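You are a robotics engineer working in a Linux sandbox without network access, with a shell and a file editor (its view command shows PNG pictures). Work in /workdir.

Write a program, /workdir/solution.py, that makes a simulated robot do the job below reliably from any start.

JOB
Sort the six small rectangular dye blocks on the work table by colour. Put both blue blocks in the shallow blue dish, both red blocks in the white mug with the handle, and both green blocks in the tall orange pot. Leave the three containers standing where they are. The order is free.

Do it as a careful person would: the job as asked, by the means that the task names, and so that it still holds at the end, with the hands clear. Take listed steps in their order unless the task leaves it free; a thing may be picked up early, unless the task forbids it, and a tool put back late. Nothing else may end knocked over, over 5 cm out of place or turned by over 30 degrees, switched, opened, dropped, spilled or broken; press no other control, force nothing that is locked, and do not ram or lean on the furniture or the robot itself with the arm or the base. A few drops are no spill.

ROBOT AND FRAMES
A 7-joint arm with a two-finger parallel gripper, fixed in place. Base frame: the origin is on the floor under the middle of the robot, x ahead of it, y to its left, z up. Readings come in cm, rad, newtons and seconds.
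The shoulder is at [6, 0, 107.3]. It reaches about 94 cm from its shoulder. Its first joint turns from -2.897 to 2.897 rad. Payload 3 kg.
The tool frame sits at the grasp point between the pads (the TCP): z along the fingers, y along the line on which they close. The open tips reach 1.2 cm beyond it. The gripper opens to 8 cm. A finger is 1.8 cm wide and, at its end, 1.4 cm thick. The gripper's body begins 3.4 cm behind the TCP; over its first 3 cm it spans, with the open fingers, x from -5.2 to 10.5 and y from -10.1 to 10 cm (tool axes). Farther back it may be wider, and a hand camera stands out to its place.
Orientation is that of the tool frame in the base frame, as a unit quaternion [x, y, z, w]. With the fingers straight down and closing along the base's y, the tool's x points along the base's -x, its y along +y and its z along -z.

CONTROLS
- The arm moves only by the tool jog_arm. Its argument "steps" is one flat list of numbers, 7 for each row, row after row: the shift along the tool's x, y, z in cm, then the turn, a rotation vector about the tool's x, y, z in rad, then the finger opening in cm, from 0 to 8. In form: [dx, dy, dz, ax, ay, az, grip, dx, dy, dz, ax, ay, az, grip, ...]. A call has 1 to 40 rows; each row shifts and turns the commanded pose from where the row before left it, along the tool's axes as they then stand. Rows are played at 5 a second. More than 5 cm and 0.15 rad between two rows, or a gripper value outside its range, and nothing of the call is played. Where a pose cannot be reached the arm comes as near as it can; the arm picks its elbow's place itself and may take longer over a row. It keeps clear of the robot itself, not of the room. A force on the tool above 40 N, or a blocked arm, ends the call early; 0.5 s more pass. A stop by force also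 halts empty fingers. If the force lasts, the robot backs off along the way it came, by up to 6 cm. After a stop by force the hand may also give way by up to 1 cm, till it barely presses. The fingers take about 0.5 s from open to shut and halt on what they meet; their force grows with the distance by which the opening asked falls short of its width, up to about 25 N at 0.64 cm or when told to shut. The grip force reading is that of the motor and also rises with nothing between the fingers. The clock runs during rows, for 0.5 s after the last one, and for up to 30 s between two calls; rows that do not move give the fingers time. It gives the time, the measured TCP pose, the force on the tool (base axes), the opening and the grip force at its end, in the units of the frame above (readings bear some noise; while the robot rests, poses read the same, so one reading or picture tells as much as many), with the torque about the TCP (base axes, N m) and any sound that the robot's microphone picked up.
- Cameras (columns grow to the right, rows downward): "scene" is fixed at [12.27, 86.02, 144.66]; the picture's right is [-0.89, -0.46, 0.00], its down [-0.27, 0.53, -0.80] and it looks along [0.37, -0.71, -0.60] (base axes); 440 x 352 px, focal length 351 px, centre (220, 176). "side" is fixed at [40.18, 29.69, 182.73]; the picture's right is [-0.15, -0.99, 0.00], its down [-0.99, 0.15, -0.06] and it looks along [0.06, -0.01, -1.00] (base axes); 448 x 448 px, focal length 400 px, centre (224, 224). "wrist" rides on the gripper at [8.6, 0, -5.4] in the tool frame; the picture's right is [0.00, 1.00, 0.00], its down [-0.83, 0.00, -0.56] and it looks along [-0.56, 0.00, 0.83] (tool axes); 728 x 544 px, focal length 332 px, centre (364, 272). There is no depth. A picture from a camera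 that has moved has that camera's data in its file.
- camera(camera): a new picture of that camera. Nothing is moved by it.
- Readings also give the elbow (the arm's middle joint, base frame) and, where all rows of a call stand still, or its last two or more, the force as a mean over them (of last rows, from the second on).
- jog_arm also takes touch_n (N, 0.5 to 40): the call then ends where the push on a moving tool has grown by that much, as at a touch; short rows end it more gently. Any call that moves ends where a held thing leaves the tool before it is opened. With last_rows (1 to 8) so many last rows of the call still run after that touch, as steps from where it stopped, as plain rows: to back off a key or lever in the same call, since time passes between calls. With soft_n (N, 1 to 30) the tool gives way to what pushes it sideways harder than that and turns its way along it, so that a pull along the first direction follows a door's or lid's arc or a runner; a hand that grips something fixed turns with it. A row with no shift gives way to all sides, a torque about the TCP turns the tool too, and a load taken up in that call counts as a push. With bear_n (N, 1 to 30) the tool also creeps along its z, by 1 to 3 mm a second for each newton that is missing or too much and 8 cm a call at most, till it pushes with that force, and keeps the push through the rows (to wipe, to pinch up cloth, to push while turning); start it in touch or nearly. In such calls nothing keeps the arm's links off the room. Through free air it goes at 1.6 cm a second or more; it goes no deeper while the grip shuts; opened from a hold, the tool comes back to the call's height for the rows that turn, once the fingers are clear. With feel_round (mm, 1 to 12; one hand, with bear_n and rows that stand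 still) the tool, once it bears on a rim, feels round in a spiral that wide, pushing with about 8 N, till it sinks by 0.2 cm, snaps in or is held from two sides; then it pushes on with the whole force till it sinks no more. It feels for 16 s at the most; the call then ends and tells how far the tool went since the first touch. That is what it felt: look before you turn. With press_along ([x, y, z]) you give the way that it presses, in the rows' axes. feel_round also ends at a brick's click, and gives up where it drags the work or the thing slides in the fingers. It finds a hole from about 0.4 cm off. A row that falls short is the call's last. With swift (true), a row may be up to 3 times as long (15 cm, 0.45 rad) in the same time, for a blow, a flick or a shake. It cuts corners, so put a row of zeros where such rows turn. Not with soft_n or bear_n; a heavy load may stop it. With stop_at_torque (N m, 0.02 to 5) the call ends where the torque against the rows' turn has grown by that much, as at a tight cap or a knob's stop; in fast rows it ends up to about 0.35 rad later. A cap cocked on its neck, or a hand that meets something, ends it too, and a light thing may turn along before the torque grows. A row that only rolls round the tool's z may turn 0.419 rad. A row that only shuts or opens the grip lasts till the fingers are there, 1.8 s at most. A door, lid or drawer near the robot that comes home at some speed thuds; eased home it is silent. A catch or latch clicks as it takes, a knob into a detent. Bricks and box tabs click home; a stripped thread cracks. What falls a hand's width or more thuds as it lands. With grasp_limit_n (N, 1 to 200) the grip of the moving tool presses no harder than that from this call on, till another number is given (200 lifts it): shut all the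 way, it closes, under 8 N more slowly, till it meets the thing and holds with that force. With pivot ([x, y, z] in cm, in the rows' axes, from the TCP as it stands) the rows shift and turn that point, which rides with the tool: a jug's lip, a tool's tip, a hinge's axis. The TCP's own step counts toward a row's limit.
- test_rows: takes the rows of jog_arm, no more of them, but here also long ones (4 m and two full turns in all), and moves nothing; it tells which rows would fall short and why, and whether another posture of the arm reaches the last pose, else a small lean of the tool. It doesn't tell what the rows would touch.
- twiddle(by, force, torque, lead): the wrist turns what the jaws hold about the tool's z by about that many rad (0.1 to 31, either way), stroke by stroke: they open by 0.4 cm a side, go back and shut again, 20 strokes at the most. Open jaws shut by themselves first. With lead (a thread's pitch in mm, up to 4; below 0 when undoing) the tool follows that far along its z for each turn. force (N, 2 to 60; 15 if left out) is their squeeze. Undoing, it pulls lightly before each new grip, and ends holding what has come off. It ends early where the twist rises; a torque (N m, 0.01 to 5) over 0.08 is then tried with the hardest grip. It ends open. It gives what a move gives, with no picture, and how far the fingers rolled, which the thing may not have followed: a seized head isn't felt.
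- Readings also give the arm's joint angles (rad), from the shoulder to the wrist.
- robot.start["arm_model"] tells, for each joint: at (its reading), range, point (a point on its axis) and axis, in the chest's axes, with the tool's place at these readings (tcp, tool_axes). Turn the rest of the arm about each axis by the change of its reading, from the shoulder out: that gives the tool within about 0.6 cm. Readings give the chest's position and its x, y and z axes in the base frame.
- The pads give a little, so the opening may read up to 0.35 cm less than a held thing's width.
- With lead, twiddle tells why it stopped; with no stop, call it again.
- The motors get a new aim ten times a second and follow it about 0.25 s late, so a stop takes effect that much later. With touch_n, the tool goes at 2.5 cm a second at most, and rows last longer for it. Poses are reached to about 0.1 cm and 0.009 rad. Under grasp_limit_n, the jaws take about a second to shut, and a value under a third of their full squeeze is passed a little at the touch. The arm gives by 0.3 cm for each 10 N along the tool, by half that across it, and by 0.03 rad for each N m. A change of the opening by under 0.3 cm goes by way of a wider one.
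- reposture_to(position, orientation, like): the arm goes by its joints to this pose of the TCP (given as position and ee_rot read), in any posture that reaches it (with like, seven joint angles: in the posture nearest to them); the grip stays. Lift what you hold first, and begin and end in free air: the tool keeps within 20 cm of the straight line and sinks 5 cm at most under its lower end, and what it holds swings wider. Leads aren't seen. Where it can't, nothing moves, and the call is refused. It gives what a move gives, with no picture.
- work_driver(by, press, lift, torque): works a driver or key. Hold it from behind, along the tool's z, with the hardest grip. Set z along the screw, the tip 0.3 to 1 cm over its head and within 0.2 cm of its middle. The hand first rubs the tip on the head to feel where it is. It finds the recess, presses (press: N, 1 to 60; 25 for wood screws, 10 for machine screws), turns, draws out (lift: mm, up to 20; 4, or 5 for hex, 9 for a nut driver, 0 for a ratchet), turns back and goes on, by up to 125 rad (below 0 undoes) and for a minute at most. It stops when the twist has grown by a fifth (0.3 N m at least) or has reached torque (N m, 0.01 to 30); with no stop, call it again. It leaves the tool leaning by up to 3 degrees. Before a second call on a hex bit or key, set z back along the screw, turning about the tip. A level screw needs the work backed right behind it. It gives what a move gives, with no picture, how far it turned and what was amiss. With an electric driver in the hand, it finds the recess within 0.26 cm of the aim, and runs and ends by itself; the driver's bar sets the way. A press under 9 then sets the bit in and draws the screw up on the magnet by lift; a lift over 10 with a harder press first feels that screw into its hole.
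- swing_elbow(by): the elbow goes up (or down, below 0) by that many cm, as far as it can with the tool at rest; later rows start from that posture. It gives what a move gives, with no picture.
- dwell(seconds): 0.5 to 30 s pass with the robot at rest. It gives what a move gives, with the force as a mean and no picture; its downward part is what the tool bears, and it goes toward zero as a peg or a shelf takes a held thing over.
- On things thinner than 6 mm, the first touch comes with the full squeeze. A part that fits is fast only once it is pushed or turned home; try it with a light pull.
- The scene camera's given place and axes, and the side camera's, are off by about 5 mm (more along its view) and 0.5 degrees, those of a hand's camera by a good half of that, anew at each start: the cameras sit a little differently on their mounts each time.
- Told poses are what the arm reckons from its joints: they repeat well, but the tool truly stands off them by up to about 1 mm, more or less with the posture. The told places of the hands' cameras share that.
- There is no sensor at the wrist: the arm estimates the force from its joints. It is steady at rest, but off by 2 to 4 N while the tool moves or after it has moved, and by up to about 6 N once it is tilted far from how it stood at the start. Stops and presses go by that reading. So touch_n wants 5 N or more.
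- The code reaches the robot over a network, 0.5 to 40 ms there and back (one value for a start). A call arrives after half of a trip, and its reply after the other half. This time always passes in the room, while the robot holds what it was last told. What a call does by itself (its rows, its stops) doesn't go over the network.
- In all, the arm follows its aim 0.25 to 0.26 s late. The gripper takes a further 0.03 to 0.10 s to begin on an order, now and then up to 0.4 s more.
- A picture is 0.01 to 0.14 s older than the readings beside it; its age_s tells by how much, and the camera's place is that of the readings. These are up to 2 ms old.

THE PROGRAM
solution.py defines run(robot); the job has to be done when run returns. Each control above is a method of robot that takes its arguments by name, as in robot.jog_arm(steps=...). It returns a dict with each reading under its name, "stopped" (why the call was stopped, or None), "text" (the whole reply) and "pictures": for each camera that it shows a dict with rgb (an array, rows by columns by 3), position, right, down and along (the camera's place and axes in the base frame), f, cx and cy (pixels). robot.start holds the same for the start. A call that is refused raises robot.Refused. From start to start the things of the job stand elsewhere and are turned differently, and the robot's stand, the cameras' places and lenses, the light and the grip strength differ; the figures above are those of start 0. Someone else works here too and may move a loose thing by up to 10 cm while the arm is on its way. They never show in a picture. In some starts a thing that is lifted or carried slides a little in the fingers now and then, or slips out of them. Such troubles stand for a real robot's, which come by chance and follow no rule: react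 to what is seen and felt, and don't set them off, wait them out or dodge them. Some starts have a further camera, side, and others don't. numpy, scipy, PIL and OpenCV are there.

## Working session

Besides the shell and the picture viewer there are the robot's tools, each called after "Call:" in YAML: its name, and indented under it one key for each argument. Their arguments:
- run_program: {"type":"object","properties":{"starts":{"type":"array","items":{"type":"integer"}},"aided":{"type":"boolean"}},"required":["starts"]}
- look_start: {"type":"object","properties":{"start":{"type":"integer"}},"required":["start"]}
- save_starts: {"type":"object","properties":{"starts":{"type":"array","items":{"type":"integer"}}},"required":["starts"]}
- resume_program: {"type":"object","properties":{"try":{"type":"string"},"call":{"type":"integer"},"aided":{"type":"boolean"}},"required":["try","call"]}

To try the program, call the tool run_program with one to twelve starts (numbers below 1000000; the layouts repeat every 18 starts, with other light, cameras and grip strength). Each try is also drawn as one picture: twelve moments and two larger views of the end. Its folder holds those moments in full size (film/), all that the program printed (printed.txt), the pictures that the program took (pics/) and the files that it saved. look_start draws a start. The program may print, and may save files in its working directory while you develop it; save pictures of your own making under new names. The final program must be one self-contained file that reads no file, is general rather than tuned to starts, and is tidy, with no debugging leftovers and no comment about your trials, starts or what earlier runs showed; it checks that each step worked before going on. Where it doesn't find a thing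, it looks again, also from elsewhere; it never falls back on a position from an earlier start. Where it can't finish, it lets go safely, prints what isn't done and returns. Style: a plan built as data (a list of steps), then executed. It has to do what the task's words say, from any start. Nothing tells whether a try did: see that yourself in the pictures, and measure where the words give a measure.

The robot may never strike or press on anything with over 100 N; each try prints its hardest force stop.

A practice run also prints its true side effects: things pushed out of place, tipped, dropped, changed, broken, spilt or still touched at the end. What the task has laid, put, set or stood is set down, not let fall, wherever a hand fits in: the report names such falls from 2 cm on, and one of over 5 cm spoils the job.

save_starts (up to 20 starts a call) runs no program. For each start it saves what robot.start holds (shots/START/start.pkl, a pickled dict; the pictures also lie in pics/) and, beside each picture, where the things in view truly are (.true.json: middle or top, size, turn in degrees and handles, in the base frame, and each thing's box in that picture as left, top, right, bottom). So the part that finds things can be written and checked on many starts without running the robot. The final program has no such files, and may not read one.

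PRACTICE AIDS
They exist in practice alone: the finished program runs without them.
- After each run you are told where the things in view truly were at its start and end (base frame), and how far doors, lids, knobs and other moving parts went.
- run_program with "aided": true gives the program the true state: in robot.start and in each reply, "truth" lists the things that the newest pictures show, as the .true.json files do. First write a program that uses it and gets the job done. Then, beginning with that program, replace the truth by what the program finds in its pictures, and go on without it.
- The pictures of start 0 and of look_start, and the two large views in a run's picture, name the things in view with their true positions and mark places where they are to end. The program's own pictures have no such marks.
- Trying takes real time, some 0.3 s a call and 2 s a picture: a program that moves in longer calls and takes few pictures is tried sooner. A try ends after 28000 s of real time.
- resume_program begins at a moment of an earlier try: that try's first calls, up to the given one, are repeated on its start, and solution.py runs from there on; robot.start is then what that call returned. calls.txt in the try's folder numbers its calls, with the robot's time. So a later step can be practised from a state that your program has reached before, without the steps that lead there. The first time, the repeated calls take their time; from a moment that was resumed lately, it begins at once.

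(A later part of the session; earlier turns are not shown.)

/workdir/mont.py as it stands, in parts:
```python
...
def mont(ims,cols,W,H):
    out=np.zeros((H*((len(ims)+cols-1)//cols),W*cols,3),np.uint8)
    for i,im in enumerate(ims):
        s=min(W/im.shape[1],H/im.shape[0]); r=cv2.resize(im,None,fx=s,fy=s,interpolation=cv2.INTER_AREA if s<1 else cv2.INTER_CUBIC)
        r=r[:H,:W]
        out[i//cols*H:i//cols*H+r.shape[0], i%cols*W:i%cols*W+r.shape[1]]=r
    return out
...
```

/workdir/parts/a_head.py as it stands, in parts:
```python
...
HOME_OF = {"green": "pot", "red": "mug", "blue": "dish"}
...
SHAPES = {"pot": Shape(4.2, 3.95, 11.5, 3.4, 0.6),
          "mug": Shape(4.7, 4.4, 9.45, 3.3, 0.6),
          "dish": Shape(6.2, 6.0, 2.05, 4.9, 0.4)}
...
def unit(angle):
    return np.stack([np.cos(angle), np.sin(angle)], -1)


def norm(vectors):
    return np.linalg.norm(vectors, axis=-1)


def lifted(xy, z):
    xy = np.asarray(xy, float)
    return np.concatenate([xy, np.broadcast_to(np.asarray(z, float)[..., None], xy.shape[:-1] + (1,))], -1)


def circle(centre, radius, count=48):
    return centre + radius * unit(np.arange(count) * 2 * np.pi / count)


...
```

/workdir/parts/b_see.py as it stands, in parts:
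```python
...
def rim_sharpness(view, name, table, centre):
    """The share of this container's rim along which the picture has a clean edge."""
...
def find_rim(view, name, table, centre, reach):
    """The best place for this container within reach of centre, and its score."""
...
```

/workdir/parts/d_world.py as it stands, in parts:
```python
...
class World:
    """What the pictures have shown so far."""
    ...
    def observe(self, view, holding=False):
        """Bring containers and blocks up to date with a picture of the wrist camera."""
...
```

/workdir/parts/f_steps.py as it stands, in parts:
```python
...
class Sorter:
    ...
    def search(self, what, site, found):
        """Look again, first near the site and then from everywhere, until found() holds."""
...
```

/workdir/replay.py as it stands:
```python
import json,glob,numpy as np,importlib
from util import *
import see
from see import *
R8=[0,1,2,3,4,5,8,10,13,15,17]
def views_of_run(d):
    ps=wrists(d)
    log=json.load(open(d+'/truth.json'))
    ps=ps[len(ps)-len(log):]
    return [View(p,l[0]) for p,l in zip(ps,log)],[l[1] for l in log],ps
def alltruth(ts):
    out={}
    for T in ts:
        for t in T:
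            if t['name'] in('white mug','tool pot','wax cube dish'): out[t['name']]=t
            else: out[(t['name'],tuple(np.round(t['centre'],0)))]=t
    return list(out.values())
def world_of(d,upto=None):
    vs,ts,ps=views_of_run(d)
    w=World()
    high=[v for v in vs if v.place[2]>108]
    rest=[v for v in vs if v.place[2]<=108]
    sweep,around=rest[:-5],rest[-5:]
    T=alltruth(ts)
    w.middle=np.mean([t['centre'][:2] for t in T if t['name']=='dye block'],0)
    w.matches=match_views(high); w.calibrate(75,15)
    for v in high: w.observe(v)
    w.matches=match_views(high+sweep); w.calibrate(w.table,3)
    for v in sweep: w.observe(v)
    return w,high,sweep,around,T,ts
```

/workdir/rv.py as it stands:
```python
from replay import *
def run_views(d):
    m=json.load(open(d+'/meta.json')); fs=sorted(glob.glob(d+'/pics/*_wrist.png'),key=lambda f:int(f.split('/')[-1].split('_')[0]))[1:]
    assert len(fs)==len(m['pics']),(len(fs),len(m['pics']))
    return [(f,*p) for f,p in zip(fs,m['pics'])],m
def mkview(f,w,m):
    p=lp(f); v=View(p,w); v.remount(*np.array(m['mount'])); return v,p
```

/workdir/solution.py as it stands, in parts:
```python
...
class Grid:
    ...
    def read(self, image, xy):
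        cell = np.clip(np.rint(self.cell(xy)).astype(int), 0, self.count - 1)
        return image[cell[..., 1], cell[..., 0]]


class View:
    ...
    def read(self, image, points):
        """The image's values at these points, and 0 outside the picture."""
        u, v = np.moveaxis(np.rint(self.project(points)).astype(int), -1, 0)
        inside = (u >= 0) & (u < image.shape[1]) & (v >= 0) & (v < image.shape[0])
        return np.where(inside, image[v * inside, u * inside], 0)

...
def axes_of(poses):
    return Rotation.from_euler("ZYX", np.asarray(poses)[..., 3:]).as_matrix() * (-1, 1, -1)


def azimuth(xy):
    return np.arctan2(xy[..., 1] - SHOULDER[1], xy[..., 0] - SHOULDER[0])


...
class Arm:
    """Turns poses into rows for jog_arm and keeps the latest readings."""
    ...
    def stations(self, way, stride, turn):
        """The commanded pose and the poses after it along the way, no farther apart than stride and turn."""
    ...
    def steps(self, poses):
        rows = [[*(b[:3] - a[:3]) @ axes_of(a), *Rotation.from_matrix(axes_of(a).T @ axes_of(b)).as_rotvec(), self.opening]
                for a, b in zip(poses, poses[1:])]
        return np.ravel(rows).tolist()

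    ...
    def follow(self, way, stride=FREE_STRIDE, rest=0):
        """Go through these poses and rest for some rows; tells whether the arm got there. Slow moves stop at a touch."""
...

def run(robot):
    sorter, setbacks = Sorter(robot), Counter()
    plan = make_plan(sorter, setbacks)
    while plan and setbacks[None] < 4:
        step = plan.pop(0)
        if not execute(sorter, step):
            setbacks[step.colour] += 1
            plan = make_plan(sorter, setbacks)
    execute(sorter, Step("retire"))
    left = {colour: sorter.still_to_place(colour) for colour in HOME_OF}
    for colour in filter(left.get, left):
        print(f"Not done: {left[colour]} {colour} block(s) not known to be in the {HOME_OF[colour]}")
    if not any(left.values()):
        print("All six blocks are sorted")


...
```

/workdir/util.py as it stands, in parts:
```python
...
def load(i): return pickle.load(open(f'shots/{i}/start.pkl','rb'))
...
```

```bash
cd /workdir && sed -e 's/{Block.*//' -e 's/{.dish.*//' -e 's/the force on the tool changed.*as[ked]* \[/[/' runs/014_start13/log.txt | cut -c1-200 | sed -n '34,130p' | grep -v "^SETBACK the hand has no"; python3 - <<'E'
from rv import *
P,m=run_views('runs/014_start13')
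ims=[]
for k in (73,74,75,76,77,78,79,80,86,87,88,89):
    im=cv2.imread(P[k][0]); cv2.putText(im,str(k),(10,40),0,1.2,(0,0,255),2); ims.append(im)
cv2.imwrite('v/a.png',mont(ims,4,480,360))
E
```

```text
  approach: changed set() 
  option [37.53, 37.14, 77.67, 1.13, -0.44, 0.0] open 4.75 clear 1.1
  approach: changed set() 
  option [61.01, 15.67, 77.39, 1.47, 0.0, 0.0] open 3.75 clear 2.93
  grasp blue [61.01, 15.58] 82.5 misfit 0.05 w 2.43 z 77.4 table 75.99
fetch blue t 402.5 cpu 12.09 pics 86 mug [43.81, 45.14] dish [59.77, 34.21] pot [78.73, 15.62] 
SETBACK the blue block slipped out of the fingers
deliver blue t 410.1 cpu 0.01 pics 86 mug [43.81, 45.14] dish [59.77, 34.21] pot [78.73, 15.62] 
  option [37.57, 37.12, 77.67, 1.15, -0.44, 0.0] open 4.75 clear 1.1
  approach: changed set() 
  option [63.03, 25.89, 77.39, 2.25, 0.0, 0.0] open 4.75 clear 1.61
  grasp blue [63.01, 25.9] 42.0 misfit 0.06 w 3.41 z 77.38 table 75.99
fetch blue t 463.4 cpu 7.66 pics 97 mug [43.8, 45.13] dish [59.82, 34.24] pot [78.73, 15.62] 
SETBACK the blue block slipped out of the fingers
deliver blue t 472.4 cpu 0.01 pics 97 mug [43.8, 45.13] dish [59.82, 34.24] pot [78.73, 15.62] 
  option [37.57, 37.16, 77.67, 1.15, -0.44, 0.0] open 4.75 clear 1.2
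  approach: changed set() 
  option [37.55, 37.14, 77.67, 1.13, -0.44, 0.0] open 4.75 clear 0.99
  approach: changed set() 
  option [37.53, 37.15, 77.67, 1.13, -0.44, 0.0] open 4.75 clear 0.99
  approach: changed set() 
  option [37.54, 37.12, 77.67, 1.15, -0.44, 0.0] open 4.75 clear 1.1
  approach: changed set() 
fetch blue t 531.6 cpu 10.92 pics 110 mug [43.82, 45.15] dish [59.71, 34.23] pot [78.73, 15.62] 
  follow failed  [40.75, 41.24, 95.82, 1.15, 0.3, 0.0] goal [62.5, 40.27, 95.79, 1.15, 0.3, 0.0] w 4.75 [-1.9, -1.0, -0.4]
  follow failed  [58.23, 39.6, 105.07, 0.76, 0.09, 0.0] goal [67.06, 38.84, 109.59, 0.57, 0.0, 0.0] w 4.75 [-0.3, 0.0, 0.3]
  follow failed  [58.31, 39.31, 103.53, 0.62, 0.12, -0.0] goal [57.47, 38.93, 92.79, -0.33, 0.3, 0.0] w 4.75 [-0.9, -0.3, 0.5]
  follow failed  [64.71, 32.88, 92.77, 1.62, 0.3, 0.0] goal [68.16, 38.87, 92.79, 1.97, 0.3, 0.0] w 4.75 [-0.7, -0.4, 0.5]
  follow failed  [39.86, 41.14, 92.75, 1.88, 0.3, -0.0] goal [33.26, 47.9, 92.79, 1.88, 0.3, 0.0] w 4.75 [-1.6, -0.1, -0.5]
  follow failed  [39.85, 41.19, 92.78, 1.88, 0.3, -0.0] goal [25.54, 55.73, 92.79, 1.88, 0.3, 0.0] w 4.75 [-1.4, 0.9, -1.2]
  follow failed  [39.92, 41.25, 92.82, 1.86, 0.3, -0.0] goal [42.45, 63.93, 92.79, -0.41, 0.3, 0.0] w 4.75 [-2.5, 0.0, -1.4]
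  follow failed  [39.93, 41.24, 92.81, 1.86, 0.29, 0.0] goal [49.84, 55.42, 92.79, -0.52, 0.3, 0.0] w 4.75 [-0.3, -2.0, -0.1]
  follow failed  [40.16, 41.2, 92.82, 1.84, 0.3, -0.0] goal [57.56, 47.58, 92.79, -0.52, 0.3, 0.0] w 4.75 [-1.6, -0.8, -0.2]
  follow failed  [40.9, 41.1, 92.8, 1.78, 0.29, 0.0] goal [65.28, 39.74, 92.79, -0.52, 0.3, 0.0] w 4.75 [0.8, -1.8, -0.2]
  follow failed  [70.81, 32.1, 93.95, -0.31, 0.16, 0.0] goal [73.94, 31.37, 93.87, -0.52, 0.15, 0.0] w 4.75 [-1.3, 0.7, 2.0]
fetch green t 572.2 cpu 4.66 pics 130 mug [43.82, 45.18] dish [59.76, 34.27] pot [78.73, 15.62] 
fetch green t 575.3 cpu 1.77 pics 131 mug [43.82, 45.18] dish [59.76, 34.27] pot [78.73, 15.62] 
fetch green t 578.5 cpu 1.86 pics 132 mug [43.82, 45.18] dish [59.76, 34.27] pot [78.73, 15.62] 
  option [36.72, 40.83, 77.67, 1.09, -0.44, 0.0] open 4.25 clear 0.25
  grasp red [37.16, 41.7] 70.5 misfit 0.04 w 2.42 z 77.69 table 75.99
fetch red t 603.0 cpu 2.19 pics 135 mug [43.83, 45.16] dish [59.75, 34.26] pot [78.73, 15.62] 
  option [43.74, 44.97, 83.94, 1.12, 0.0, 0.0] open 2.97 clear 0.76
deliver red t 618.0 cpu 2.15 pics 138 mug [43.81, 45.16] dish [59.72, 34.26] pot [78.73, 15.62] 
  follow failed  [44.17, 45.89, 91.47, 1.12, 0.04, -0.0] goal [46.7, 51.12, 94.74, 1.12, 0.3, 0.0] w 0.0 [0.3, -1.4, -0.4]
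  follow failed  [44.21, 45.81, 91.55, 1.12, 0.05, 0.0] goal [46.73, 51.13, 94.74, 1.12, 0.3, 0.0] w 0.0 [-0.5, -1.2, -1.6]
  follow failed  [44.21, 45.82, 91.55, 1.12, 0.04, 0.0] goal [46.74, 51.13, 94.74, 1.12, 0.3, 0.0] w 0.0 [-0.6, -0.3, -1.5]
confirm red t 621.2 cpu 0.49 pics 141 mug [43.84, 45.18] dish [59.71, 34.26] pot [78.73, 15.62] 
  follow failed  [44.2, 45.82, 91.55, 1.12, 0.04, 0.0] goal [47.11, 51.77, 95.79, 1.12, 0.3, 0.0] w 0.0 [-0.5, 0.0, -0.9]
  follow failed  [44.32, 45.76, 91.69, 1.12, 0.05, 0.0] goal [48.45, 50.9, 107.29, 0.88, 0.3, 0.0] w 0.0 [0.1, -0.3, -1.5]
  follow failed  [44.28, 45.81, 91.68, 1.1, 0.04, -0.0] goal [40.56, 49.59, 92.79, -0.02, 0.3, 0.0] w 0.0 [-1.4, -0.6, 1.2]
  follow failed  [44.25, 45.63, 91.79, 1.07, 0.06, -0.0] goal [40.3, 43.82, 92.79, 0.58, 0.3, 0.0] w 0.0 [-0.1, -0.7, -0.3]
  follow failed  [44.14, 44.89, 91.97, 1.08, 0.1, 0.0] goal [42.95, 41.61, 92.79, 1.18, 0.3, 0.0] w 0.0 [-0.1, 1.1, -1.0]
  follow failed  [44.38, 44.73, 91.96, 1.1, 0.1, 0.0] goal [48.58, 42.9, 92.79, 1.78, 0.3, 0.0] w 0.0 [1.1, -1.4, -1.4]
  follow failed  [44.47, 44.76, 91.96, 1.11, 0.1, 0.0] goal [50.75, 52.79, 92.79, 2.28, 0.3, 0.0] w 0.0 [-0.5, -0.4, -0.4]
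  follow failed  [39.55, 41.25, 92.72, 1.92, 0.3, 0.0] goal [32.87, 47.47, 92.79, 1.92, 0.3, 0.0] w 0.0 [0.2, -1.3, -1.0]
  follow failed  [39.55, 41.31, 92.85, 1.91, 0.3, 0.0] goal [24.8, 55.04, 92.79, 1.92, 0.3, 0.0] w 0.0 [0.6, -0.6, 0.8]
  follow failed  [39.64, 41.37, 92.83, 1.9, 0.3, 0.0] goal [41.72, 64.15, 92.79, -0.4, 0.3, 0.0] w 0.0 [-1.0, -1.6, -0.7]
  follow failed  [39.65, 41.36, 92.83, 1.89, 0.3, -0.0] goal [49.55, 56.07, 92.79, -0.48, 0.3, 0.0] w 0.0 [1.9, -2.4, 1.3]
  follow failed  [39.86, 41.35, 92.86, 1.88, 0.29, 0.0] goal [57.62, 48.5, 92.79, -0.48, 0.3, 0.0] w 0.0 [-2.4, -0.2, 0.3]
  follow failed  [40.64, 41.22, 92.86, 1.81, 0.29, -0.01] goal [65.69, 40.92, 92.79, -0.48, 0.3, 0.0] w 0.0 [-2.6, -0.6, -1.3]
  follow failed  [71.13, 33.19, 94.74, -0.2, 0.04, -0.0] goal [75.52, 32.43, 95.09, -0.48, 0.0, 0.0] w 0.0 [-1.5, -0.1, 1.6]
  follow failed  [78.88, 24.38, 95.11, -0.45, 0.0, 0.01] goal [79.89, 23.34, 95.09, -0.48, 0.0, 0.0] w 0.0 [-0.4, 0.1, -0.1]
  follow failed  [44.27, 47.26, 103.39, 0.35, -0.0, -0.0] goal [16.13, 71.76, 109.59, 0.96, 0.0, 0.0] w 0.0 [-1.5, 0.6, 0.7]
  follow failed  [44.24, 47.26, 103.43, 0.35, -0.0, 0.0] goal [50.65, 58.4, 95.79, -0.25, 0.3, 0.0] w 0.0 [-0.7, 0.9, -0.5]
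fetch red t 661.8 cpu 5.58 pics 164 mug [43.79, 45.19] dish [59.69, 34.27] pot [78.69, 15.62] 
  follow failed  [44.24, 47.27, 103.43, 0.35, -0.0, 0.0] goal [50.66, 58.35, 95.79, -0.25, 0.3, 0.0] w 0.0 [-1.9, 0.2, -1.2]
fetch red t 664.7 cpu 2.03 pics 165 mug [43.79, 45.19] dish [59.69, 34.27] pot [78.69, 15.62] 
  follow failed  [44.24, 47.27, 103.43, 0.35, -0.0, 0.0] goal [50.66, 58.35, 95.79, -0.25, 0.3, 0.0] w 0.0 [-1.4, 0.2, -0.7]
fetch red t 667.7 cpu 2.06 pics 166 mug [43.79, 45.19] dish [59.68, 34.27] pot [78.69, 15.62] 
  option [37.74, 37.44, 77.67, 1.18, -0.44, 0.0] open 4.75 clear 1.68
  grasp blue [37.76, 37.59] 157.5 misfit 0.04 w 3.41 z 77.66 table 75.99
fetch blue t 691.8 cpu 2.25 pics 169 mug [43.8, 45.17] dish [59.66, 34.26] pot [78.69, 15.62] 
  option [57.16, 35.63, 78.63, 2.73, 0.25, 0.0] open 4.21 clear 0.63
  approach: changed set() 
  option [57.66, 33.0, 78.12, 0.81, -0.43, 0.0] open 4.21 clear 0.55
  approach: changed set() 
  option [57.64, 32.99, 78.12, 0.81, -0.43, 0.0] open 4.21 clear 0.55
  follow failed stopped in row 6: [57.53, 32.96, 80.41, 0.81, -0.43, -0.0] goal [57.64, 32.99, 79.12, 0.81, -0.43, 0.0] w 3.4 [0.8, 0.7, 1.4]
SETBACK the hand met something before the block was in its place
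deliver blue t 717.0 cpu 6.74 pics 174 mug [43.8, 45.17] dish [59.72, 34.24] pot [78.69, 15.62] 
  option [57.62, 32.98, 78.12, 0.81, -0.43, 0.0] open 4.21 clear 0.55
  follow failed stopped in row 6: [57.69, 33.02, 80.39, 0.82, -0.44, 0.0] goal [57.62, 32.98, 79.12, 0.81, -0.43, 0.0] w 3.4 [2.2, 2.1, -0.7]
SETBACK the hand met something before the block was in its place
deliver blue t 729.0 cpu 2.41 pics 177 mug [43.8, 45.17] dish [59.71, 34.22] pot [78.69, 15.62] 
  option [34.64, 37.33, 77.72, 0.76, -0.43, 0.0] open 4.21 clear 1.93
put_back blue t 751.2 cpu 2.19 pics 180 mug [43.8, 45.17] dish [59.69, 34.23] pot [78.69, 15.62] 
  option [34.91, 37.63, 77.47, 0.73, -0.09, 0.0] open 4.75 clear 1.95
  grasp blue [34.89, 37.58] 136.5 misfit 0.05 w 3.41 z 77.43 table 75.99
fetch blue t 773.0 cpu 2.31 pics 184 mug [43.8, 45.16] dish [59.7, 34.25] pot [78.69, 15.62] 
  option [60.99, 31.75, 78.29, -1.28, 0.5, 0.0] open 4.21 clear 0.45
```

View /workdir/v/a.png

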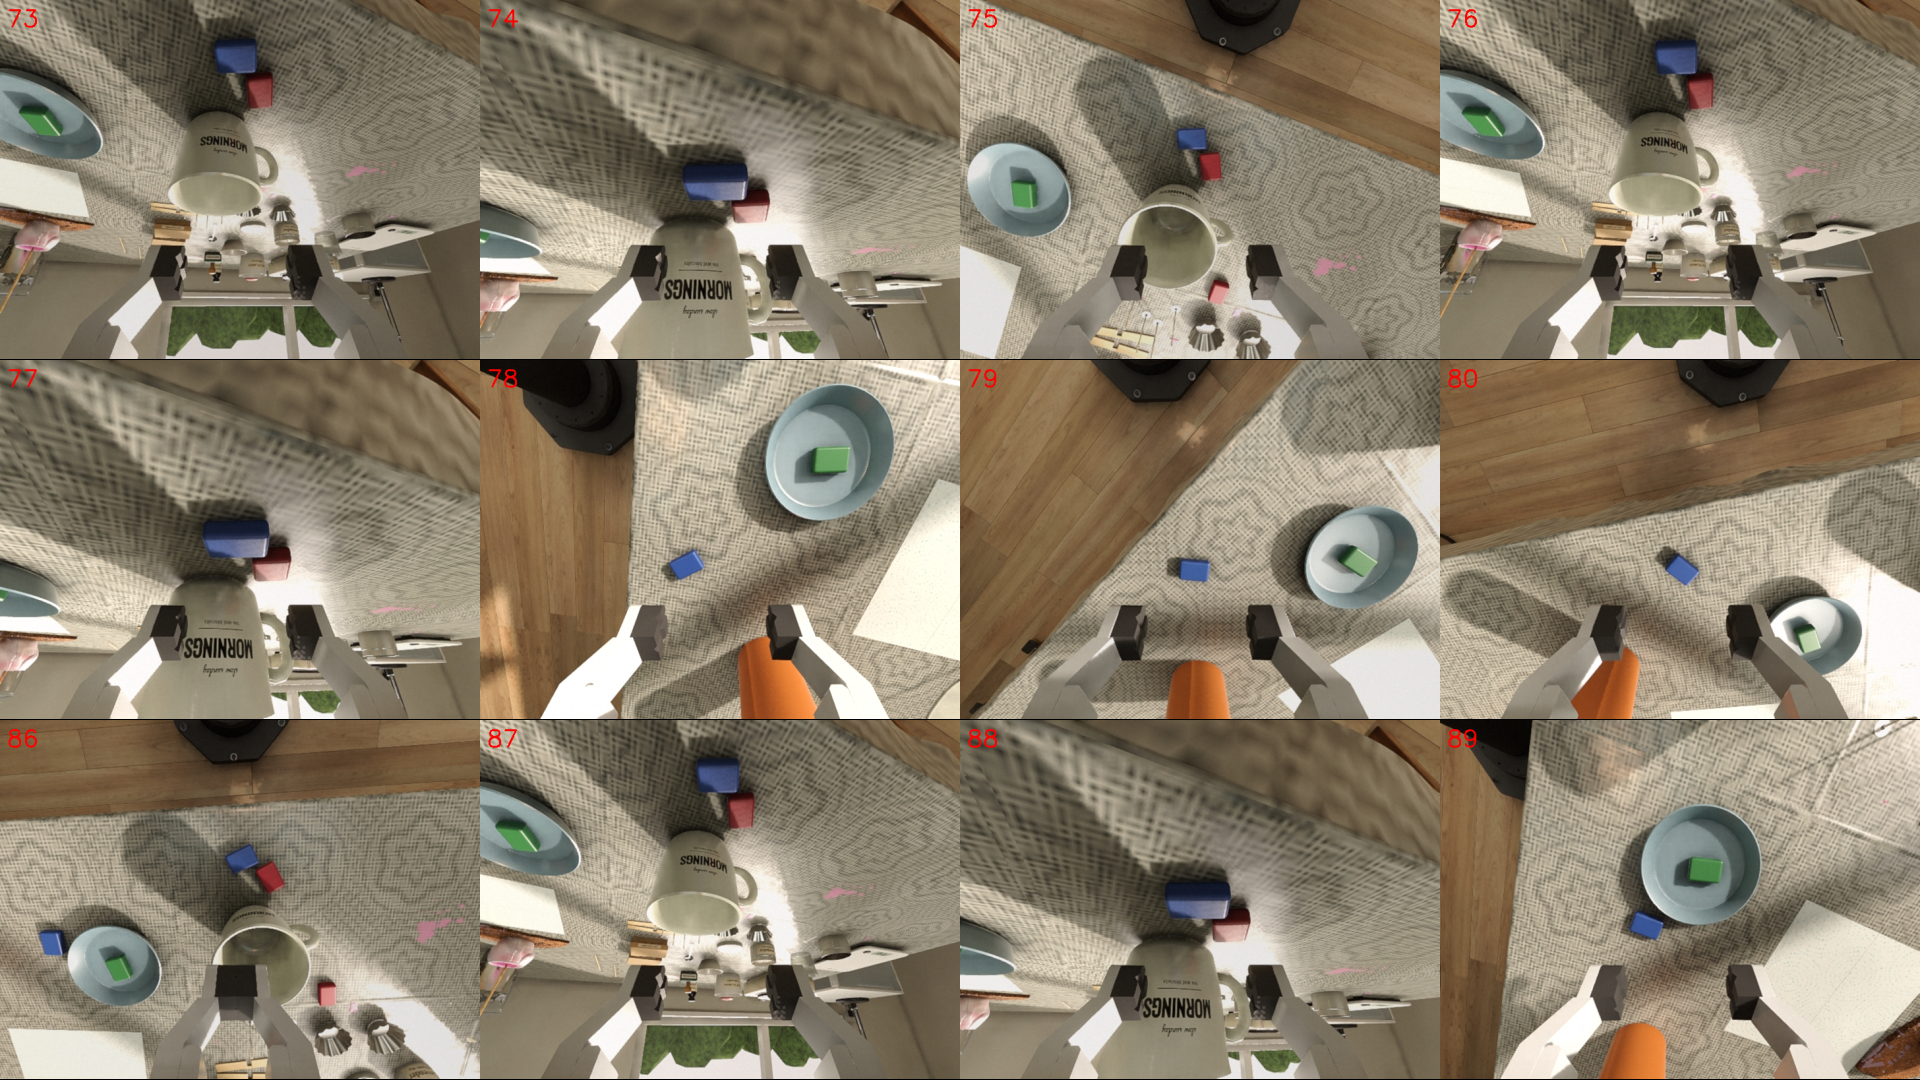

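```bash
cd /workdir && awk 'NR>=330 && NR<=345' runs/014_start13/calls.txt | cut -c1-400; wc runs/014_start13/calls.txt; cat runs/014_start13/pics/$(ls runs/014_start13/pics | grep json | sed -n 120p); python3 - <<'E'
import pickle
s=pickle.load(open('/workdir/shots/0/start.pkl','rb'))
print({k:v for k,v in s.items() if k not in('pictures','text')})
E
```

```text
330 562.4 s camera
331 563.5 s jog_arm
332 563.5 s camera
333 564.6 s jog_arm
334 564.6 s camera
335 565.6 s jog_arm
336 565.7 s camera
337 570.3 s jog_arm
338 570.4 s camera
339 572.2 s jog_arm
340 572.2 s camera
341 575.3 s jog_arm
342 575.3 s camera
343 578.5 s jog_arm
344 578.6 s camera
345 583.0 s jog_arm
  731  2924 14466 runs/014_start13/calls.txt
{"position": [65.06, 26.27, 100.32], "right": [-0.9986, -0.0518, 0.002], "down": [-0.0489, 0.9541, 0.2954], "along": [-0.0173, 0.295, -0.9554], "f": 332.5, "cx": 364.0, "cy": 272.0, "age_s": 0.013}{'stopped': None, 'time_s': 0.0, 'position': [54.28, -6.58, 118.01], 'ee_rot': [-0.001, 1.0, 0.0, 0.0], 'contact_force': [0.0, 0.0, 0.0], 'torque': [0.0, 0.0, 0.0], 'grip_width': 7.99, 'gripper_force': 0.1, 'joint angles': [-0.084, -0.236, -0.045, 2.049, -0.01, 1.326, -0.129], 'elbow': [6.62, -0.39, 140.0], 'chest position': [0.01, 0.02, 107.31], 'chest axes': [[1.0, 0.0004, 0.0], [-0.0004, 1.0, 0.0], [0.0, 0.0, 1.0]], 'arm_model': {'at': [-0.08447, -0.23527, -0.04625, 2.04954, -0.011, 1.32628, -0.12846], 'range': [[-2.86234, 2.86234], [-1.72788, 1.72788], [-2.86234, 2.86234], [0.10472, 3.03687], [-2.86234, 2.86234], [-0.57596, 3.12414], [-3.64774, 2.07694]], 'point': [[6.0, 0.0, 0.0], [6.0, 0.0, 0.0], [-1.34, 0.62, 30.73], [6.61, -0.43, 32.65], [45.54, -5.49, 31.39], [45.54, -5.49, 31.39], [54.28, -6.6, 20.7]], 'axis': [[0.0, 0.0, 1.0], [0.0844, 0.9964, 0.0], [-0.2322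, 0.0197, 0.9725], [0.1291, 0.9916, 0.0108], [0.9627, -0.1227, -0.2413], [0.1265, 0.992, 0.0001], [0.0009, 0.0, -1.0]], 'slides': [False, False, False, False, False, False, False], 'tcp': [54.29, -6.6, 10.7], 'tool_axes': [[-1.0, -0.0016, -0.0009], [-0.0016, 1.0, 0.0], [0.0009, 0.0, -1.0]]}}
```

```bash
cd /workdir && awk '$2>528 && $2<545 || $2>612 && $2<623' runs/014_start13/calls.txt; cp solution.py sol_fault1.py; python3 - <<'E'
s=open('/workdir/see.py').read()
s+='''

def run(robot):
    arm = Arm(robot)
    print(np.round(arm.pose, 2), robot.start['joint angles'], robot.start['elbow'])
    goal = np.array([46.7, 51.12, 94.74, 1.12, 0.3, 0.0])
    print(robot.test_rows(steps=arm.steps(arm.stations([goal], 10, .35))))
    print(arm.follow([goal], rest=3)); print(arm.reading['text'])
    axes = axes_of(goal)
    r = robot.reposture_to(position=goal[:3].tolist(), orientation=Rotation.from_matrix(axes).as_quat().tolist(), like=[float(azimuth(goal)), 0.4, 0, 1.7, 0, 1.3, 0])
    print(r['text'])
    for by in (-5, 10, 10):
        r = robot.swing_elbow(by=by); print(r['joint angles'], r['elbow'], r['text'][:150])
'''
open('/workdir/solution.py','w').write(s)
E
```

```text
297 528.4 s jog_arm
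298 528.4 s camera
299 531.6 s jog_arm
300 531.6 s camera
301 534.0 s jog_arm
302 534.0 s camera
303 536.0 s jog_arm
304 536.1 s camera
305 537.3 s jog_arm
306 537.4 s camera
307 540.0 s jog_arm
308 540.0 s camera
309 542.7 s jog_arm
310 542.7 s camera
366 612.6 s jog_arm
367 613.3 s jog_arm
368 613.3 s camera
369 614.6 s jog_arm
370 615.7 s jog_arm
371 617.0 s jog_arm
372 618.0 s jog_arm
373 619.0 s jog_arm
374 619.0 s camera
375 620.1 s jog_arm
376 620.1 s camera
377 621.2 s jog_arm
378 621.2 s camera
379 622.3 s jog_arm
380 622.3 s camera
```

Call:
resume_program:
  try: "014_start13"
  call: 372
  aided: true

```text
start 13: the program ran to its end; ended at 628 s after 6 calls; force stops 0; side effects: dye block was let fall 4 cm into its place; picture: runs/015_start13/film.png
truly, at the start (base frame, cm): dye block middle [46.1, 57.6, 76.6], turned -142.0 degrees; white mug middle [42.8, 45.8, 80.7], turned 148.0 degrees; dye block middle [55.0, 23.9, 76.6], turned 157.0 degrees; dye block middle [37.7, 37.6, 76.6], turned -23.0 degrees; wax cube dish middle [59.7, 34.3, 77.1], turned -133.0 degrees; dye block middle [60.9, 15.7, 76.6], turned 83.0 degrees; dye block middle [46.5, 29.6, 76.6], turned 88.0 degrees; tool pot middle [78.7, 15.7, 81.8], turned 52.0 degrees; dye block middle [28.6, 50.4, 76.6], turned -135.0 degrees
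truly, at the end (base frame, cm): dye block middle [44.2, 60.1, 76.6], turned -132.0 degrees; white mug middle [42.8, 45.8, 80.7], turned 148.0 degrees; dye block middle [43.8, 45.1, 77.2], turned 61.0 degrees; dye block middle [37.7, 37.6, 76.6], turned -23.0 degrees; wax cube dish middle [59.7, 34.3, 77.1], turned -133.0 degrees; dye block middle [59.8, 34.1, 78.2], turned -40.0 degrees; dye block middle [60.2, 34.7, 77.0], turned 56.0 degrees; tool pot middle [78.7, 15.7, 81.8], turned 52.0 degrees; dye block middle [78.5, 15.6, 77.2], turned 30.0 degrees; tabbed wick middle [55.8, 55.3, 79.0], turned -45.0 degrees; tabbed wick middle [51.8, 60.6, 79.0], turned -45.0 degrees; tabbed wick middle [56.6, 59.6, 79.0], turned -45.0 degrees; tabbed wick middle [55.8, 61.9, 79.0], turned -45.0 degrees; fluted tart mould middle [49.1, 66.1, 77.0], turned -45.0 degrees; wick centring bar middle [62.6, 61.2, 76.1], turned -40.0 degrees; fluted tart mould middle [43.5, 71.8, 77.0], turned -45.0 degrees
truly, parts that move: stain remover spray trigger turns from 0 (shut) to 20 (open) degrees: -0 at the start, -0 to -0 on the way, -0 at the end
76.0, 82.0]}, {'name': 'tabbed wick', 'centre': [51.8, 60.6, 79.0], 'size': [1.5, 1.5, 6.0], 'yaw': -45.0, 'tilt': 0, 'foot_top_z': [76.0, 82.0]}, {'name': 'tabbed wick', 'centre': [56.6, 59.6, 79.0], 'size': [1.5, 1.5, 6.0], 'yaw': -45.0, 'tilt': 0, 'foot_top_z': [76.0, 82.0]}, {'name': 'tabbed wick', 'centre': [55.8, 61.9, 79.0], 'size': [1.5, 1.5, 6.0], 'yaw': -45.0, 'tilt': 0, 'foot_top_z': [76.0, 82.0]}, {'name': 'fluted tart mould', 'centre': [49.1, 66.1, 77.0], 'size': [5.7, 5.7, 2.0], 'yaw': -45.0, 'tilt': 0, 'foot_top_z': [76.0, 78.0]}, {'name': 'wick centring bar', 'centre': [62.6, 61.2, 76.1], 'size': [11.4, 1.8, 0.3], 'yaw':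 -40.0, 'tilt': 0, 'foot_top_z': [76.0, 76.3]}, {'name': 'fluted tart mould', 'centre': [43.5, 71.8, 77.0], 'size': [5.7, 5.7, 2.0], 'yaw': -45.0, 'tilt': 0, 'foot_top_z': [76.0, 78.0]}], 'pictures': {}}
False
time_s: 618.7
position: [44.12, 45.88, 90.19]
ee_rot: [-0.531, 0.847, -0.011, -0.017]
contact_force: [1.2, -0.6, -3.6]
torque: [0.11, 0.1, -0.24]
grip_width: 0.0
gripper_force: 27.5
joint angles: [2.857, -1.415, -1.576, 1.902, -1.407, 1.552, 0.492]
elbow: [38.3, -0.89, 112.09]
out of reach, approached as far as the arm can: row 1 (row 1: joint 1 at its end (1 is at the shoulder); short by 1.7 cm and 0.052 rad)
joints allow a turn about the tool's z of: [1.571, -4.014]
chest position: [0.01, 0.02, 107.31]
chest axes: [[1.0, 0.0, -0.0001], [0.0, 1.0, -0.0002], [0.0001, 0.0002, 1.0]]
time_s: 623.6
position: [46.73, 51.13, 94.7]
ee_rot: [-0.526, 0.837, -0.079, -0.128]
contact_force: [-0.2, -0.7, -0.2]
torque: [0.26, 0.01, -0.09]
grip_width: 0.0
gripper_force: 27.3
joint angles: [0.932, 0.628, -0.021, 1.438, -0.049, 1.372, -0.192]
elbow: [21.22, 20.09, 128.01]
chest position: [0.01, 0.01, 107.31]
chest axes: [[1.0, 0.0, -0.0001], [0.0, 1.0, 0.0], [0.0001, 0.0, 1.0]]
[1.593, 0.89, -0.981, 1.41, 0.592, 1.492, -0.548] [12.21, 27.59, 123.6] time_s: 625.5
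position: [46.66, 51.15, 94.72]
ee_rot: [-0.526, 0.837, -0.079, -0.127]
contact_force: [-2.1, 0.2, -0.7]
torque: [0.04, -0.16, 0.0]
grip
[1.002, 0.63, -0.113, 1.438, 0.002, 1.37, -0.222] [20.39, 20.78, 127.99] time_s: 627.4
position: [46.74, 51.13, 94.7]
ee_rot: [-0.525, 0.838, -0.08, -0.127]
contact_force: [-2.4, 0.8, -0.3]
torque: [0.06, -0.1, 0.01]
grip_w
[1.004, 0.63, -0.113, 1.44, 0.003, 1.37, -0.222] [20.39, 20.78, 127.99] time_s: 628.2
position: [46.73, 51.14, 94.69]
ee_rot: [-0.525, 0.838, -0.08, -0.127]
contact_force: [-1.3, -0.8, -1.3]
torque: [0.16, 0.0, -0.04]
grip
```

```bash
cd /workdir && cat > t11.py <<'E'
from rv import *
np.set_printoptions(precision=2,suppress=True)
P,m=run_views('runs/014_start13')
w=World(table=m['table'],mount=tuple(np.array(m['mount']))); w.outline=np.float32([[-200,-200],[200,-200],[200,200],[-200,200]]); w.middle=np.array([50,35.])
w.containers=dict(mug=np.array([43.8,45.14]),dish=np.array([59.77,34.2]),pot=np.array([78.7,15.6])); w.doubts=dict(mug=.1,dish=.1,pot=.1)
for k in range(71,78):
    v,p=mkview(P[k][0],P[k][1],m); w.observe(v,holding=bool(P[k][2]))
    print(k,v.place,w.unsure,w.containers['mug'],[(b.colour,b.xy,round(np.degrees(b.yaw)),b.size,round(b.misfit,2)) for b in w.blocks if norm(b.xy-[37,39])<7])
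E
python3 t11.py; cat > t12.py <<'E'
from rv import *
ims=[]
for s in (0,10,13,15):
    d=f'runs/014_start{s}'
    P,m=run_views(d)
    for k,(f,w,c,step) in enumerate(P):
        if step=='deliver' and not c:
            im=cv2.imread(f); cv2.putText(im,f'{s}:{k}',(10,40),0,1.2,(0,0,255),2); ims.append(im)
print(len(ims)); cv2.imwrite('v/a.png',mont(ims[:12],4,400,300))
E
python3 t12.py
```

```text
71 [ 48.56  39.38 100.52] set() [43.78 45.14] [('blue', array([37.76, 37.64]), 156, (3.5, 2.5, 1.2), np.float64(0.04)), ('red', array([37.46, 41.04]), 96, (2.5, 1.2, 3.5), np.float64(0.43))]
72 [ 35.86  35.19 103.5 ] set() [43.8  45.15] [('blue', array([37.79, 37.67]), 154, (3.5, 2.5, 1.2), np.float64(0.05)), ('red', array([37.2 , 41.74]), 69, (3.5, 2.5, 1.2), np.float64(0.04))]
73 [33.13 28.03 95.24] set() [43.8  45.14] [('blue', array([37.73, 37.64]), 156, (3.5, 2.5, 1.2), np.float64(0.06)), ('red', array([37.14, 41.67]), 69, (3.5, 2.5, 1.2), np.float64(0.06))]
74 [32.97 27.95 82.82] set() [43.8  45.14] [('blue', array([37.73, 37.64]), 156, (3.5, 2.5, 1.2), np.float64(0.06))]
75 [ 35.72  35.34 103.48] set() [43.8  45.16] [('blue', array([37.78, 37.68]), 154, (3.5, 2.5, 1.2), np.float64(0.06)), ('red', array([37.2 , 41.73]), 70, (3.5, 2.5, 1.2), np.float64(0.04))]
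76 [32.97 27.96 95.2 ] set() [43.8  45.15] [('blue', array([37.74, 37.63]), 156, (3.5, 2.5, 1.2), np.float64(0.05)), ('red', array([37.14, 41.62]), 69, (3.5, 2.5, 1.2), np.float64(0.07))]
77 [33.12 28.16 82.85] set() [43.8  45.15] [('blue', array([37.74, 37.63]), 156, (3.5, 2.5, 1.2), np.float64(0.05))]
0Traceback (most recent call last):
  File "/workdir/t12.py", line 9, in <module>
    print(len(ims)); cv2.imwrite('v/a.png',mont(ims[:12],4,400,300))
                     ~~~~~~~~~~~^^^^^^^^^^^^^^^^^^^^^^^^^^^^^^^^^^^^
cv2.error: OpenCV(4.12.0) /io/opencv/modules/imgcodecs/src/loadsave.cpp:1146: error: (-215:Assertion failed) !_img.empty() in function 'imwrite'
```

View /workdir/v/a.png

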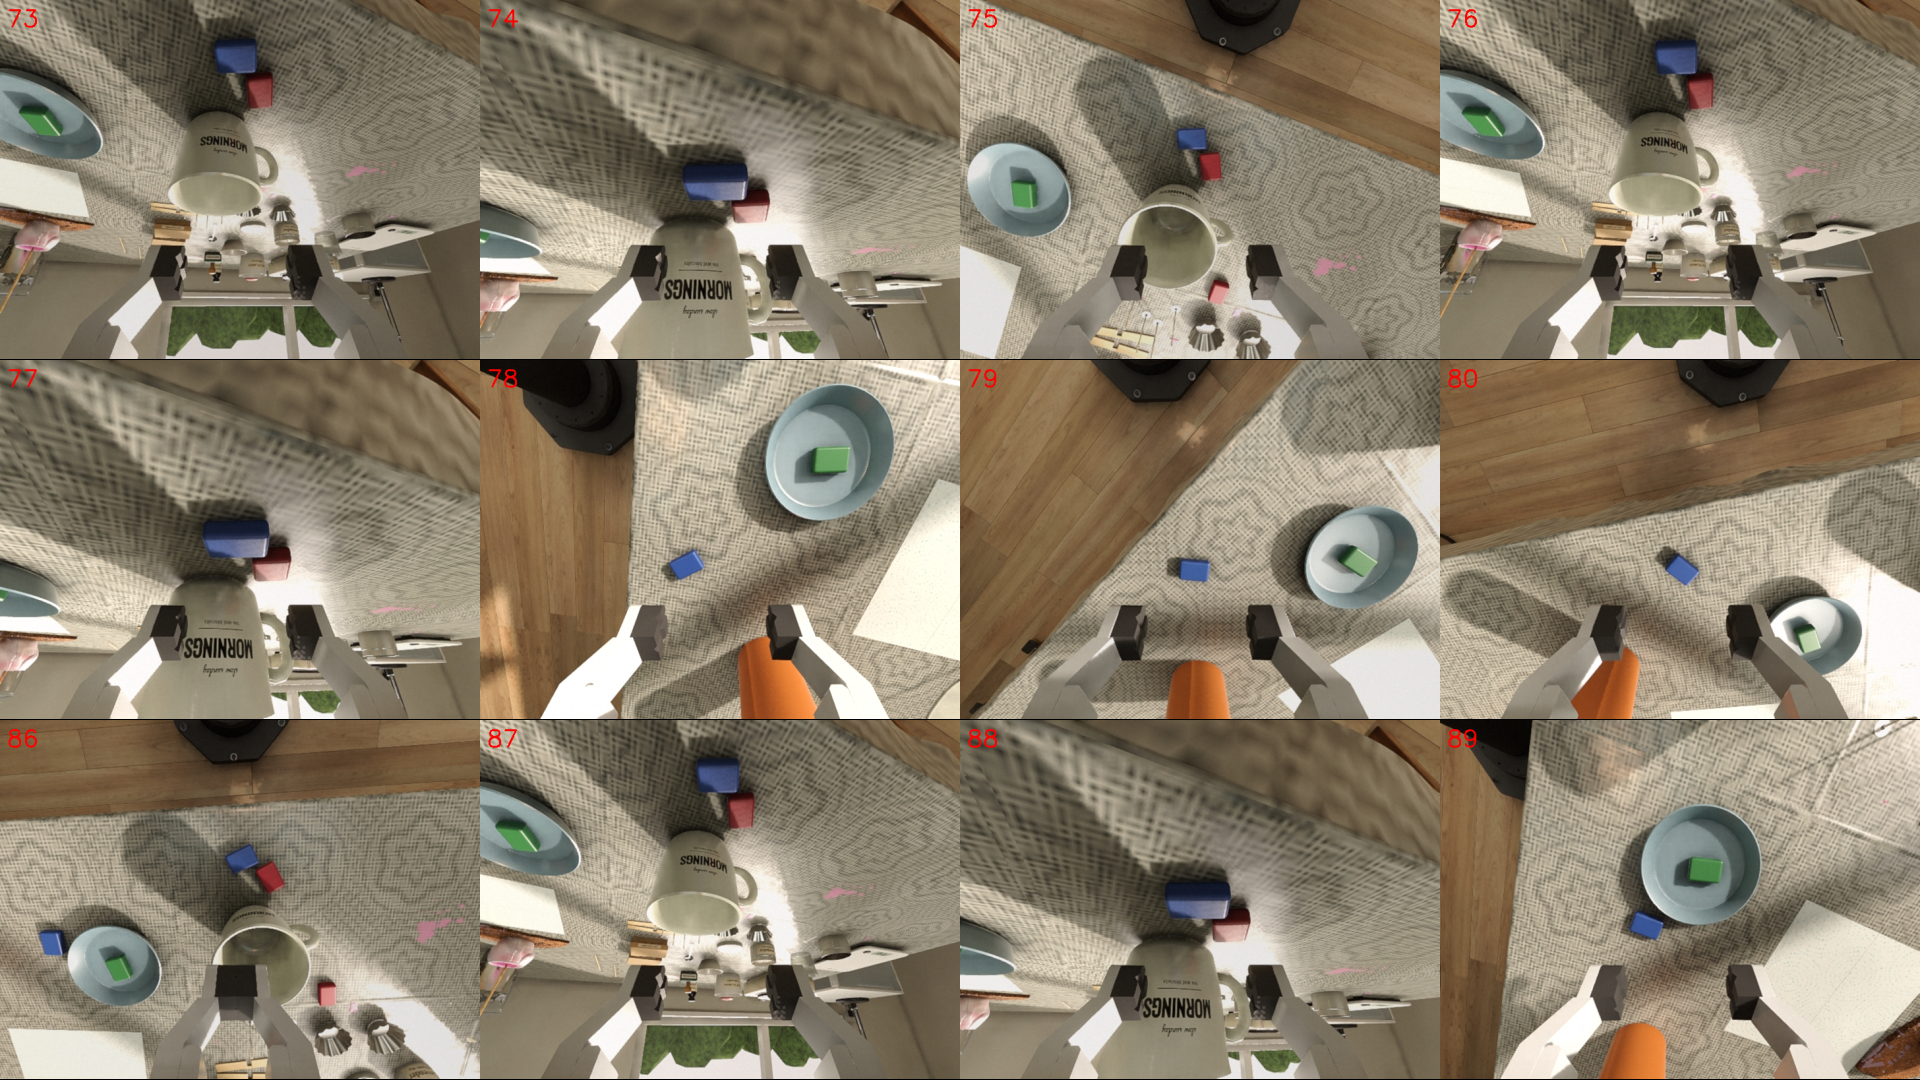

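```bash
cd /workdir && cat > t12.py <<'E'
from rv import *
np.set_printoptions(precision=2,suppress=True)
ims=[]
C={0:dict(mug=(48.9,50.3),pot=(80.2,10.5),dish=(70,34.7)),10:dict(mug=(60.7,5.85),pot=(54.9,-48.6),dish=(64,-25)),13:dict(mug=(43.8,45.15),pot=(78.7,15.7),dish=(59.7,34.3)),15:dict(mug=(69,-.95),pot=(52.5,-44.7),dish=(69,-20))}
for s in (0,10,13,15):
    d=f'runs/014_start{s}'
    P,m=run_views(d)
    for k,(f,w,c,step) in enumerate(P):
        if step=='prepare' and not c and P[k-1][2]:
          for kk in (k-1,k):
            v,p=mkview(P[kk][0],w,m); n=HOME_OF[P[k-1][2]]
            xy,sc=find_rim(v,n,m['table'],np.array(C[s][n]),14)
            print(s,kk,n,v.place,xy-C[s][n],round(sc,2),round(v.read(v.open,lifted(circle(np.array(C[s][n]),SHAPES[n].radius),76+SHAPES[n].height)).mean(),2))
            im=cv2.imread(P[kk][0]); cv2.putText(im,f'{s}:{kk}',(10,40),0,1.2,(0,0,255),2)
            if n!='dish': ims.append(im)
print(len(ims)); cv2.imwrite('v/b.png',mont(ims[-12:],4,400,300))
E
python3 t12.py
```

```text
0 424 mug [53.34 58.25 93.47] [ 0.2  -0.05] 0.65 0.6
0 425 mug [53.25 58.25 89.42] [1.7  1.15] 0.27 0.25
0 431 mug [40.37 48.19 93.21] [ 0.15 -0.05] 0.67 0.65
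0 432 mug [40.37 48.14 89.13] [-2.   0.5] 0.2 0.31
10 67 mug [42.03 -8.61 82.47] [-25.6 -25.6] 0.0 0.0
10 68 mug [ 64.78 -14.4   99.97] [  6.3  -11.85] 0.03 0.0
10 417 mug [60.92 14.2  93.35] [ 0.05 -0.05] 0.69 0.65
10 418 mug [60.92 14.2  89.42] [-1.   1.8] 0.32 0.52
10 424 mug [53.76  1.46 93.47] [ 0.15 -0.2 ] 0.74 0.67
10 425 mug [53.69  1.53 89.43] [-1.45 -0.5 ] 0.3 0.54
13 136 mug [39.85 37.3  93.37] [0.05 0.  ] 0.79 0.65
13 137 mug [39.8  37.2  89.28] [-0.7  -0.85] 0.2 0.31
15 90 dish [ 68.32 -32.79  86.17] [ 0.  -0.1] 0.75 0.71
15 91 dish [ 68.36 -32.79  82.12] [ 0.05 -0.15] 0.26 0.54
15 130 pot [ 45.91 -50.53  96.62] [ 0.  -0.1] 0.8 0.71
15 131 pot [ 45.76 -50.45  92.7 ] [-0.2   0.05] 0.37 0.4
15 145 mug [67.11  7.14 94.17] [-0.15  0.05] 0.81 0.71
15 146 mug [67.07  7.14 90.17] [ 0.  -0.1] 0.29 0.58
15 152 mug [60.95 -3.04 93.72] [ 0.  -0.2] 0.84 0.67
15 153 mug [60.9  -3.09 89.64] [-2.   -2.25] 0.37 0.56
18
```

View /workdir/v/b.png

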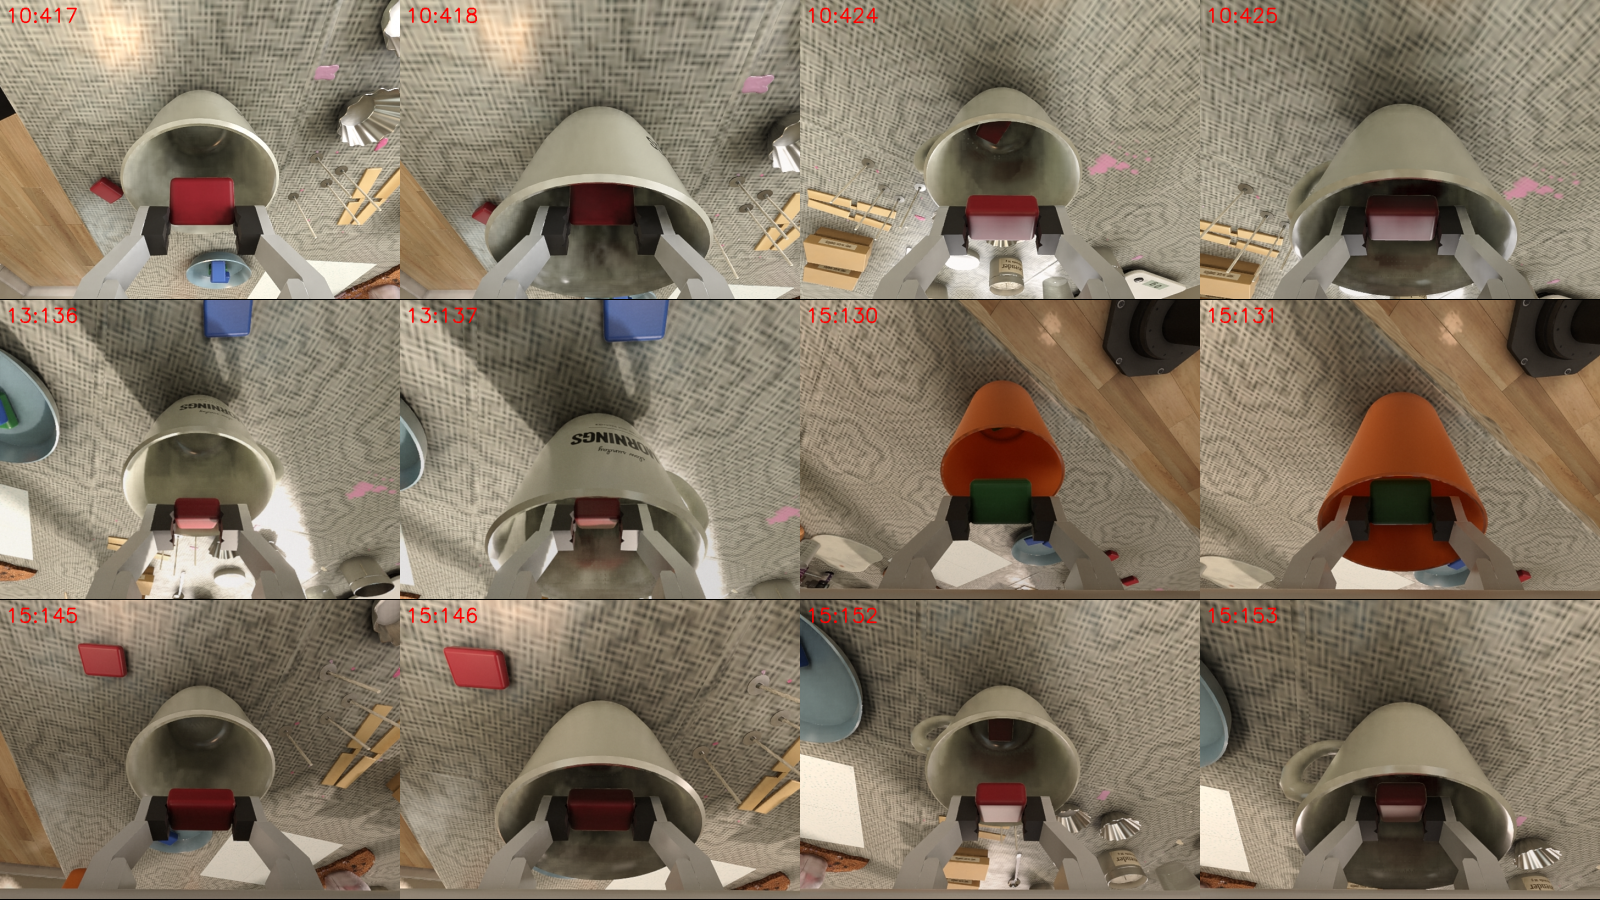

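```bash
cd /workdir && cat > t13.py <<'E'
from rv import *
import re
np.set_printoptions(precision=2,suppress=True)
res={n:[] for n in SHAPES}
for d in sorted(glob.glob('runs/012_*')+glob.glob('runs/013_*')):
    P,m=run_views(d)
    last=[l for l in open(d+'/log.txt') if l.startswith('inspect')][-1]
    C={n:np.array(eval(re.search(n+r' (\[[^]]*\])',last).group(1))) for n in SHAPES}
    for k,(f,w,c,step) in enumerate(P[:-1]):
        if c and not P[k+1][2]:
            v,p=mkview(f,w,m); n=HOME_OF[c]
            xy,sc=find_rim(v,n,m['table'],C[n],14)
            # false score: best far away from the truth
            off=[rim_sharpness(v,n,m['table'],C[n]+r*unit(a)) for r in (2,4,7) for a in range(6)]
            res[n].append((sc,norm(xy-C[n]),max(off),d[-3:],k))
for n,r in res.items():
    print(n,len(r),np.sort([x[0] for x in r])[:12],'err',np.sort([x[1] for x in r])[-5:],'off',np.sort([x[2] for x in r])[-4:],[(x[3],x[4]) for x in r if x[0]<0.5 or x[1]>0.6])
E
python3 t13.py
```

```text
pot 32 [0.67 0.68 0.7  0.7  0.7  0.71 0.72 0.72 0.73 0.73 0.73 0.73] err [0.11 0.11 0.11 0.14 0.16] off [0.4  0.43 0.43 0.52] []
mug 32 [0.58 0.59 0.61 0.63 0.64 0.67 0.68 0.69 0.7  0.7  0.71 0.71] err [0.2  0.2  0.21 0.21 0.21] off [0.42 0.44 0.45 0.46] []
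dish 32 [0.76 0.78 0.8  0.81 0.82 0.83 0.84 0.84 0.85 0.85 0.86 0.86] err [0.07 0.1  0.1  0.16 0.16] off [0.4  0.41 0.43 0.45] []
```

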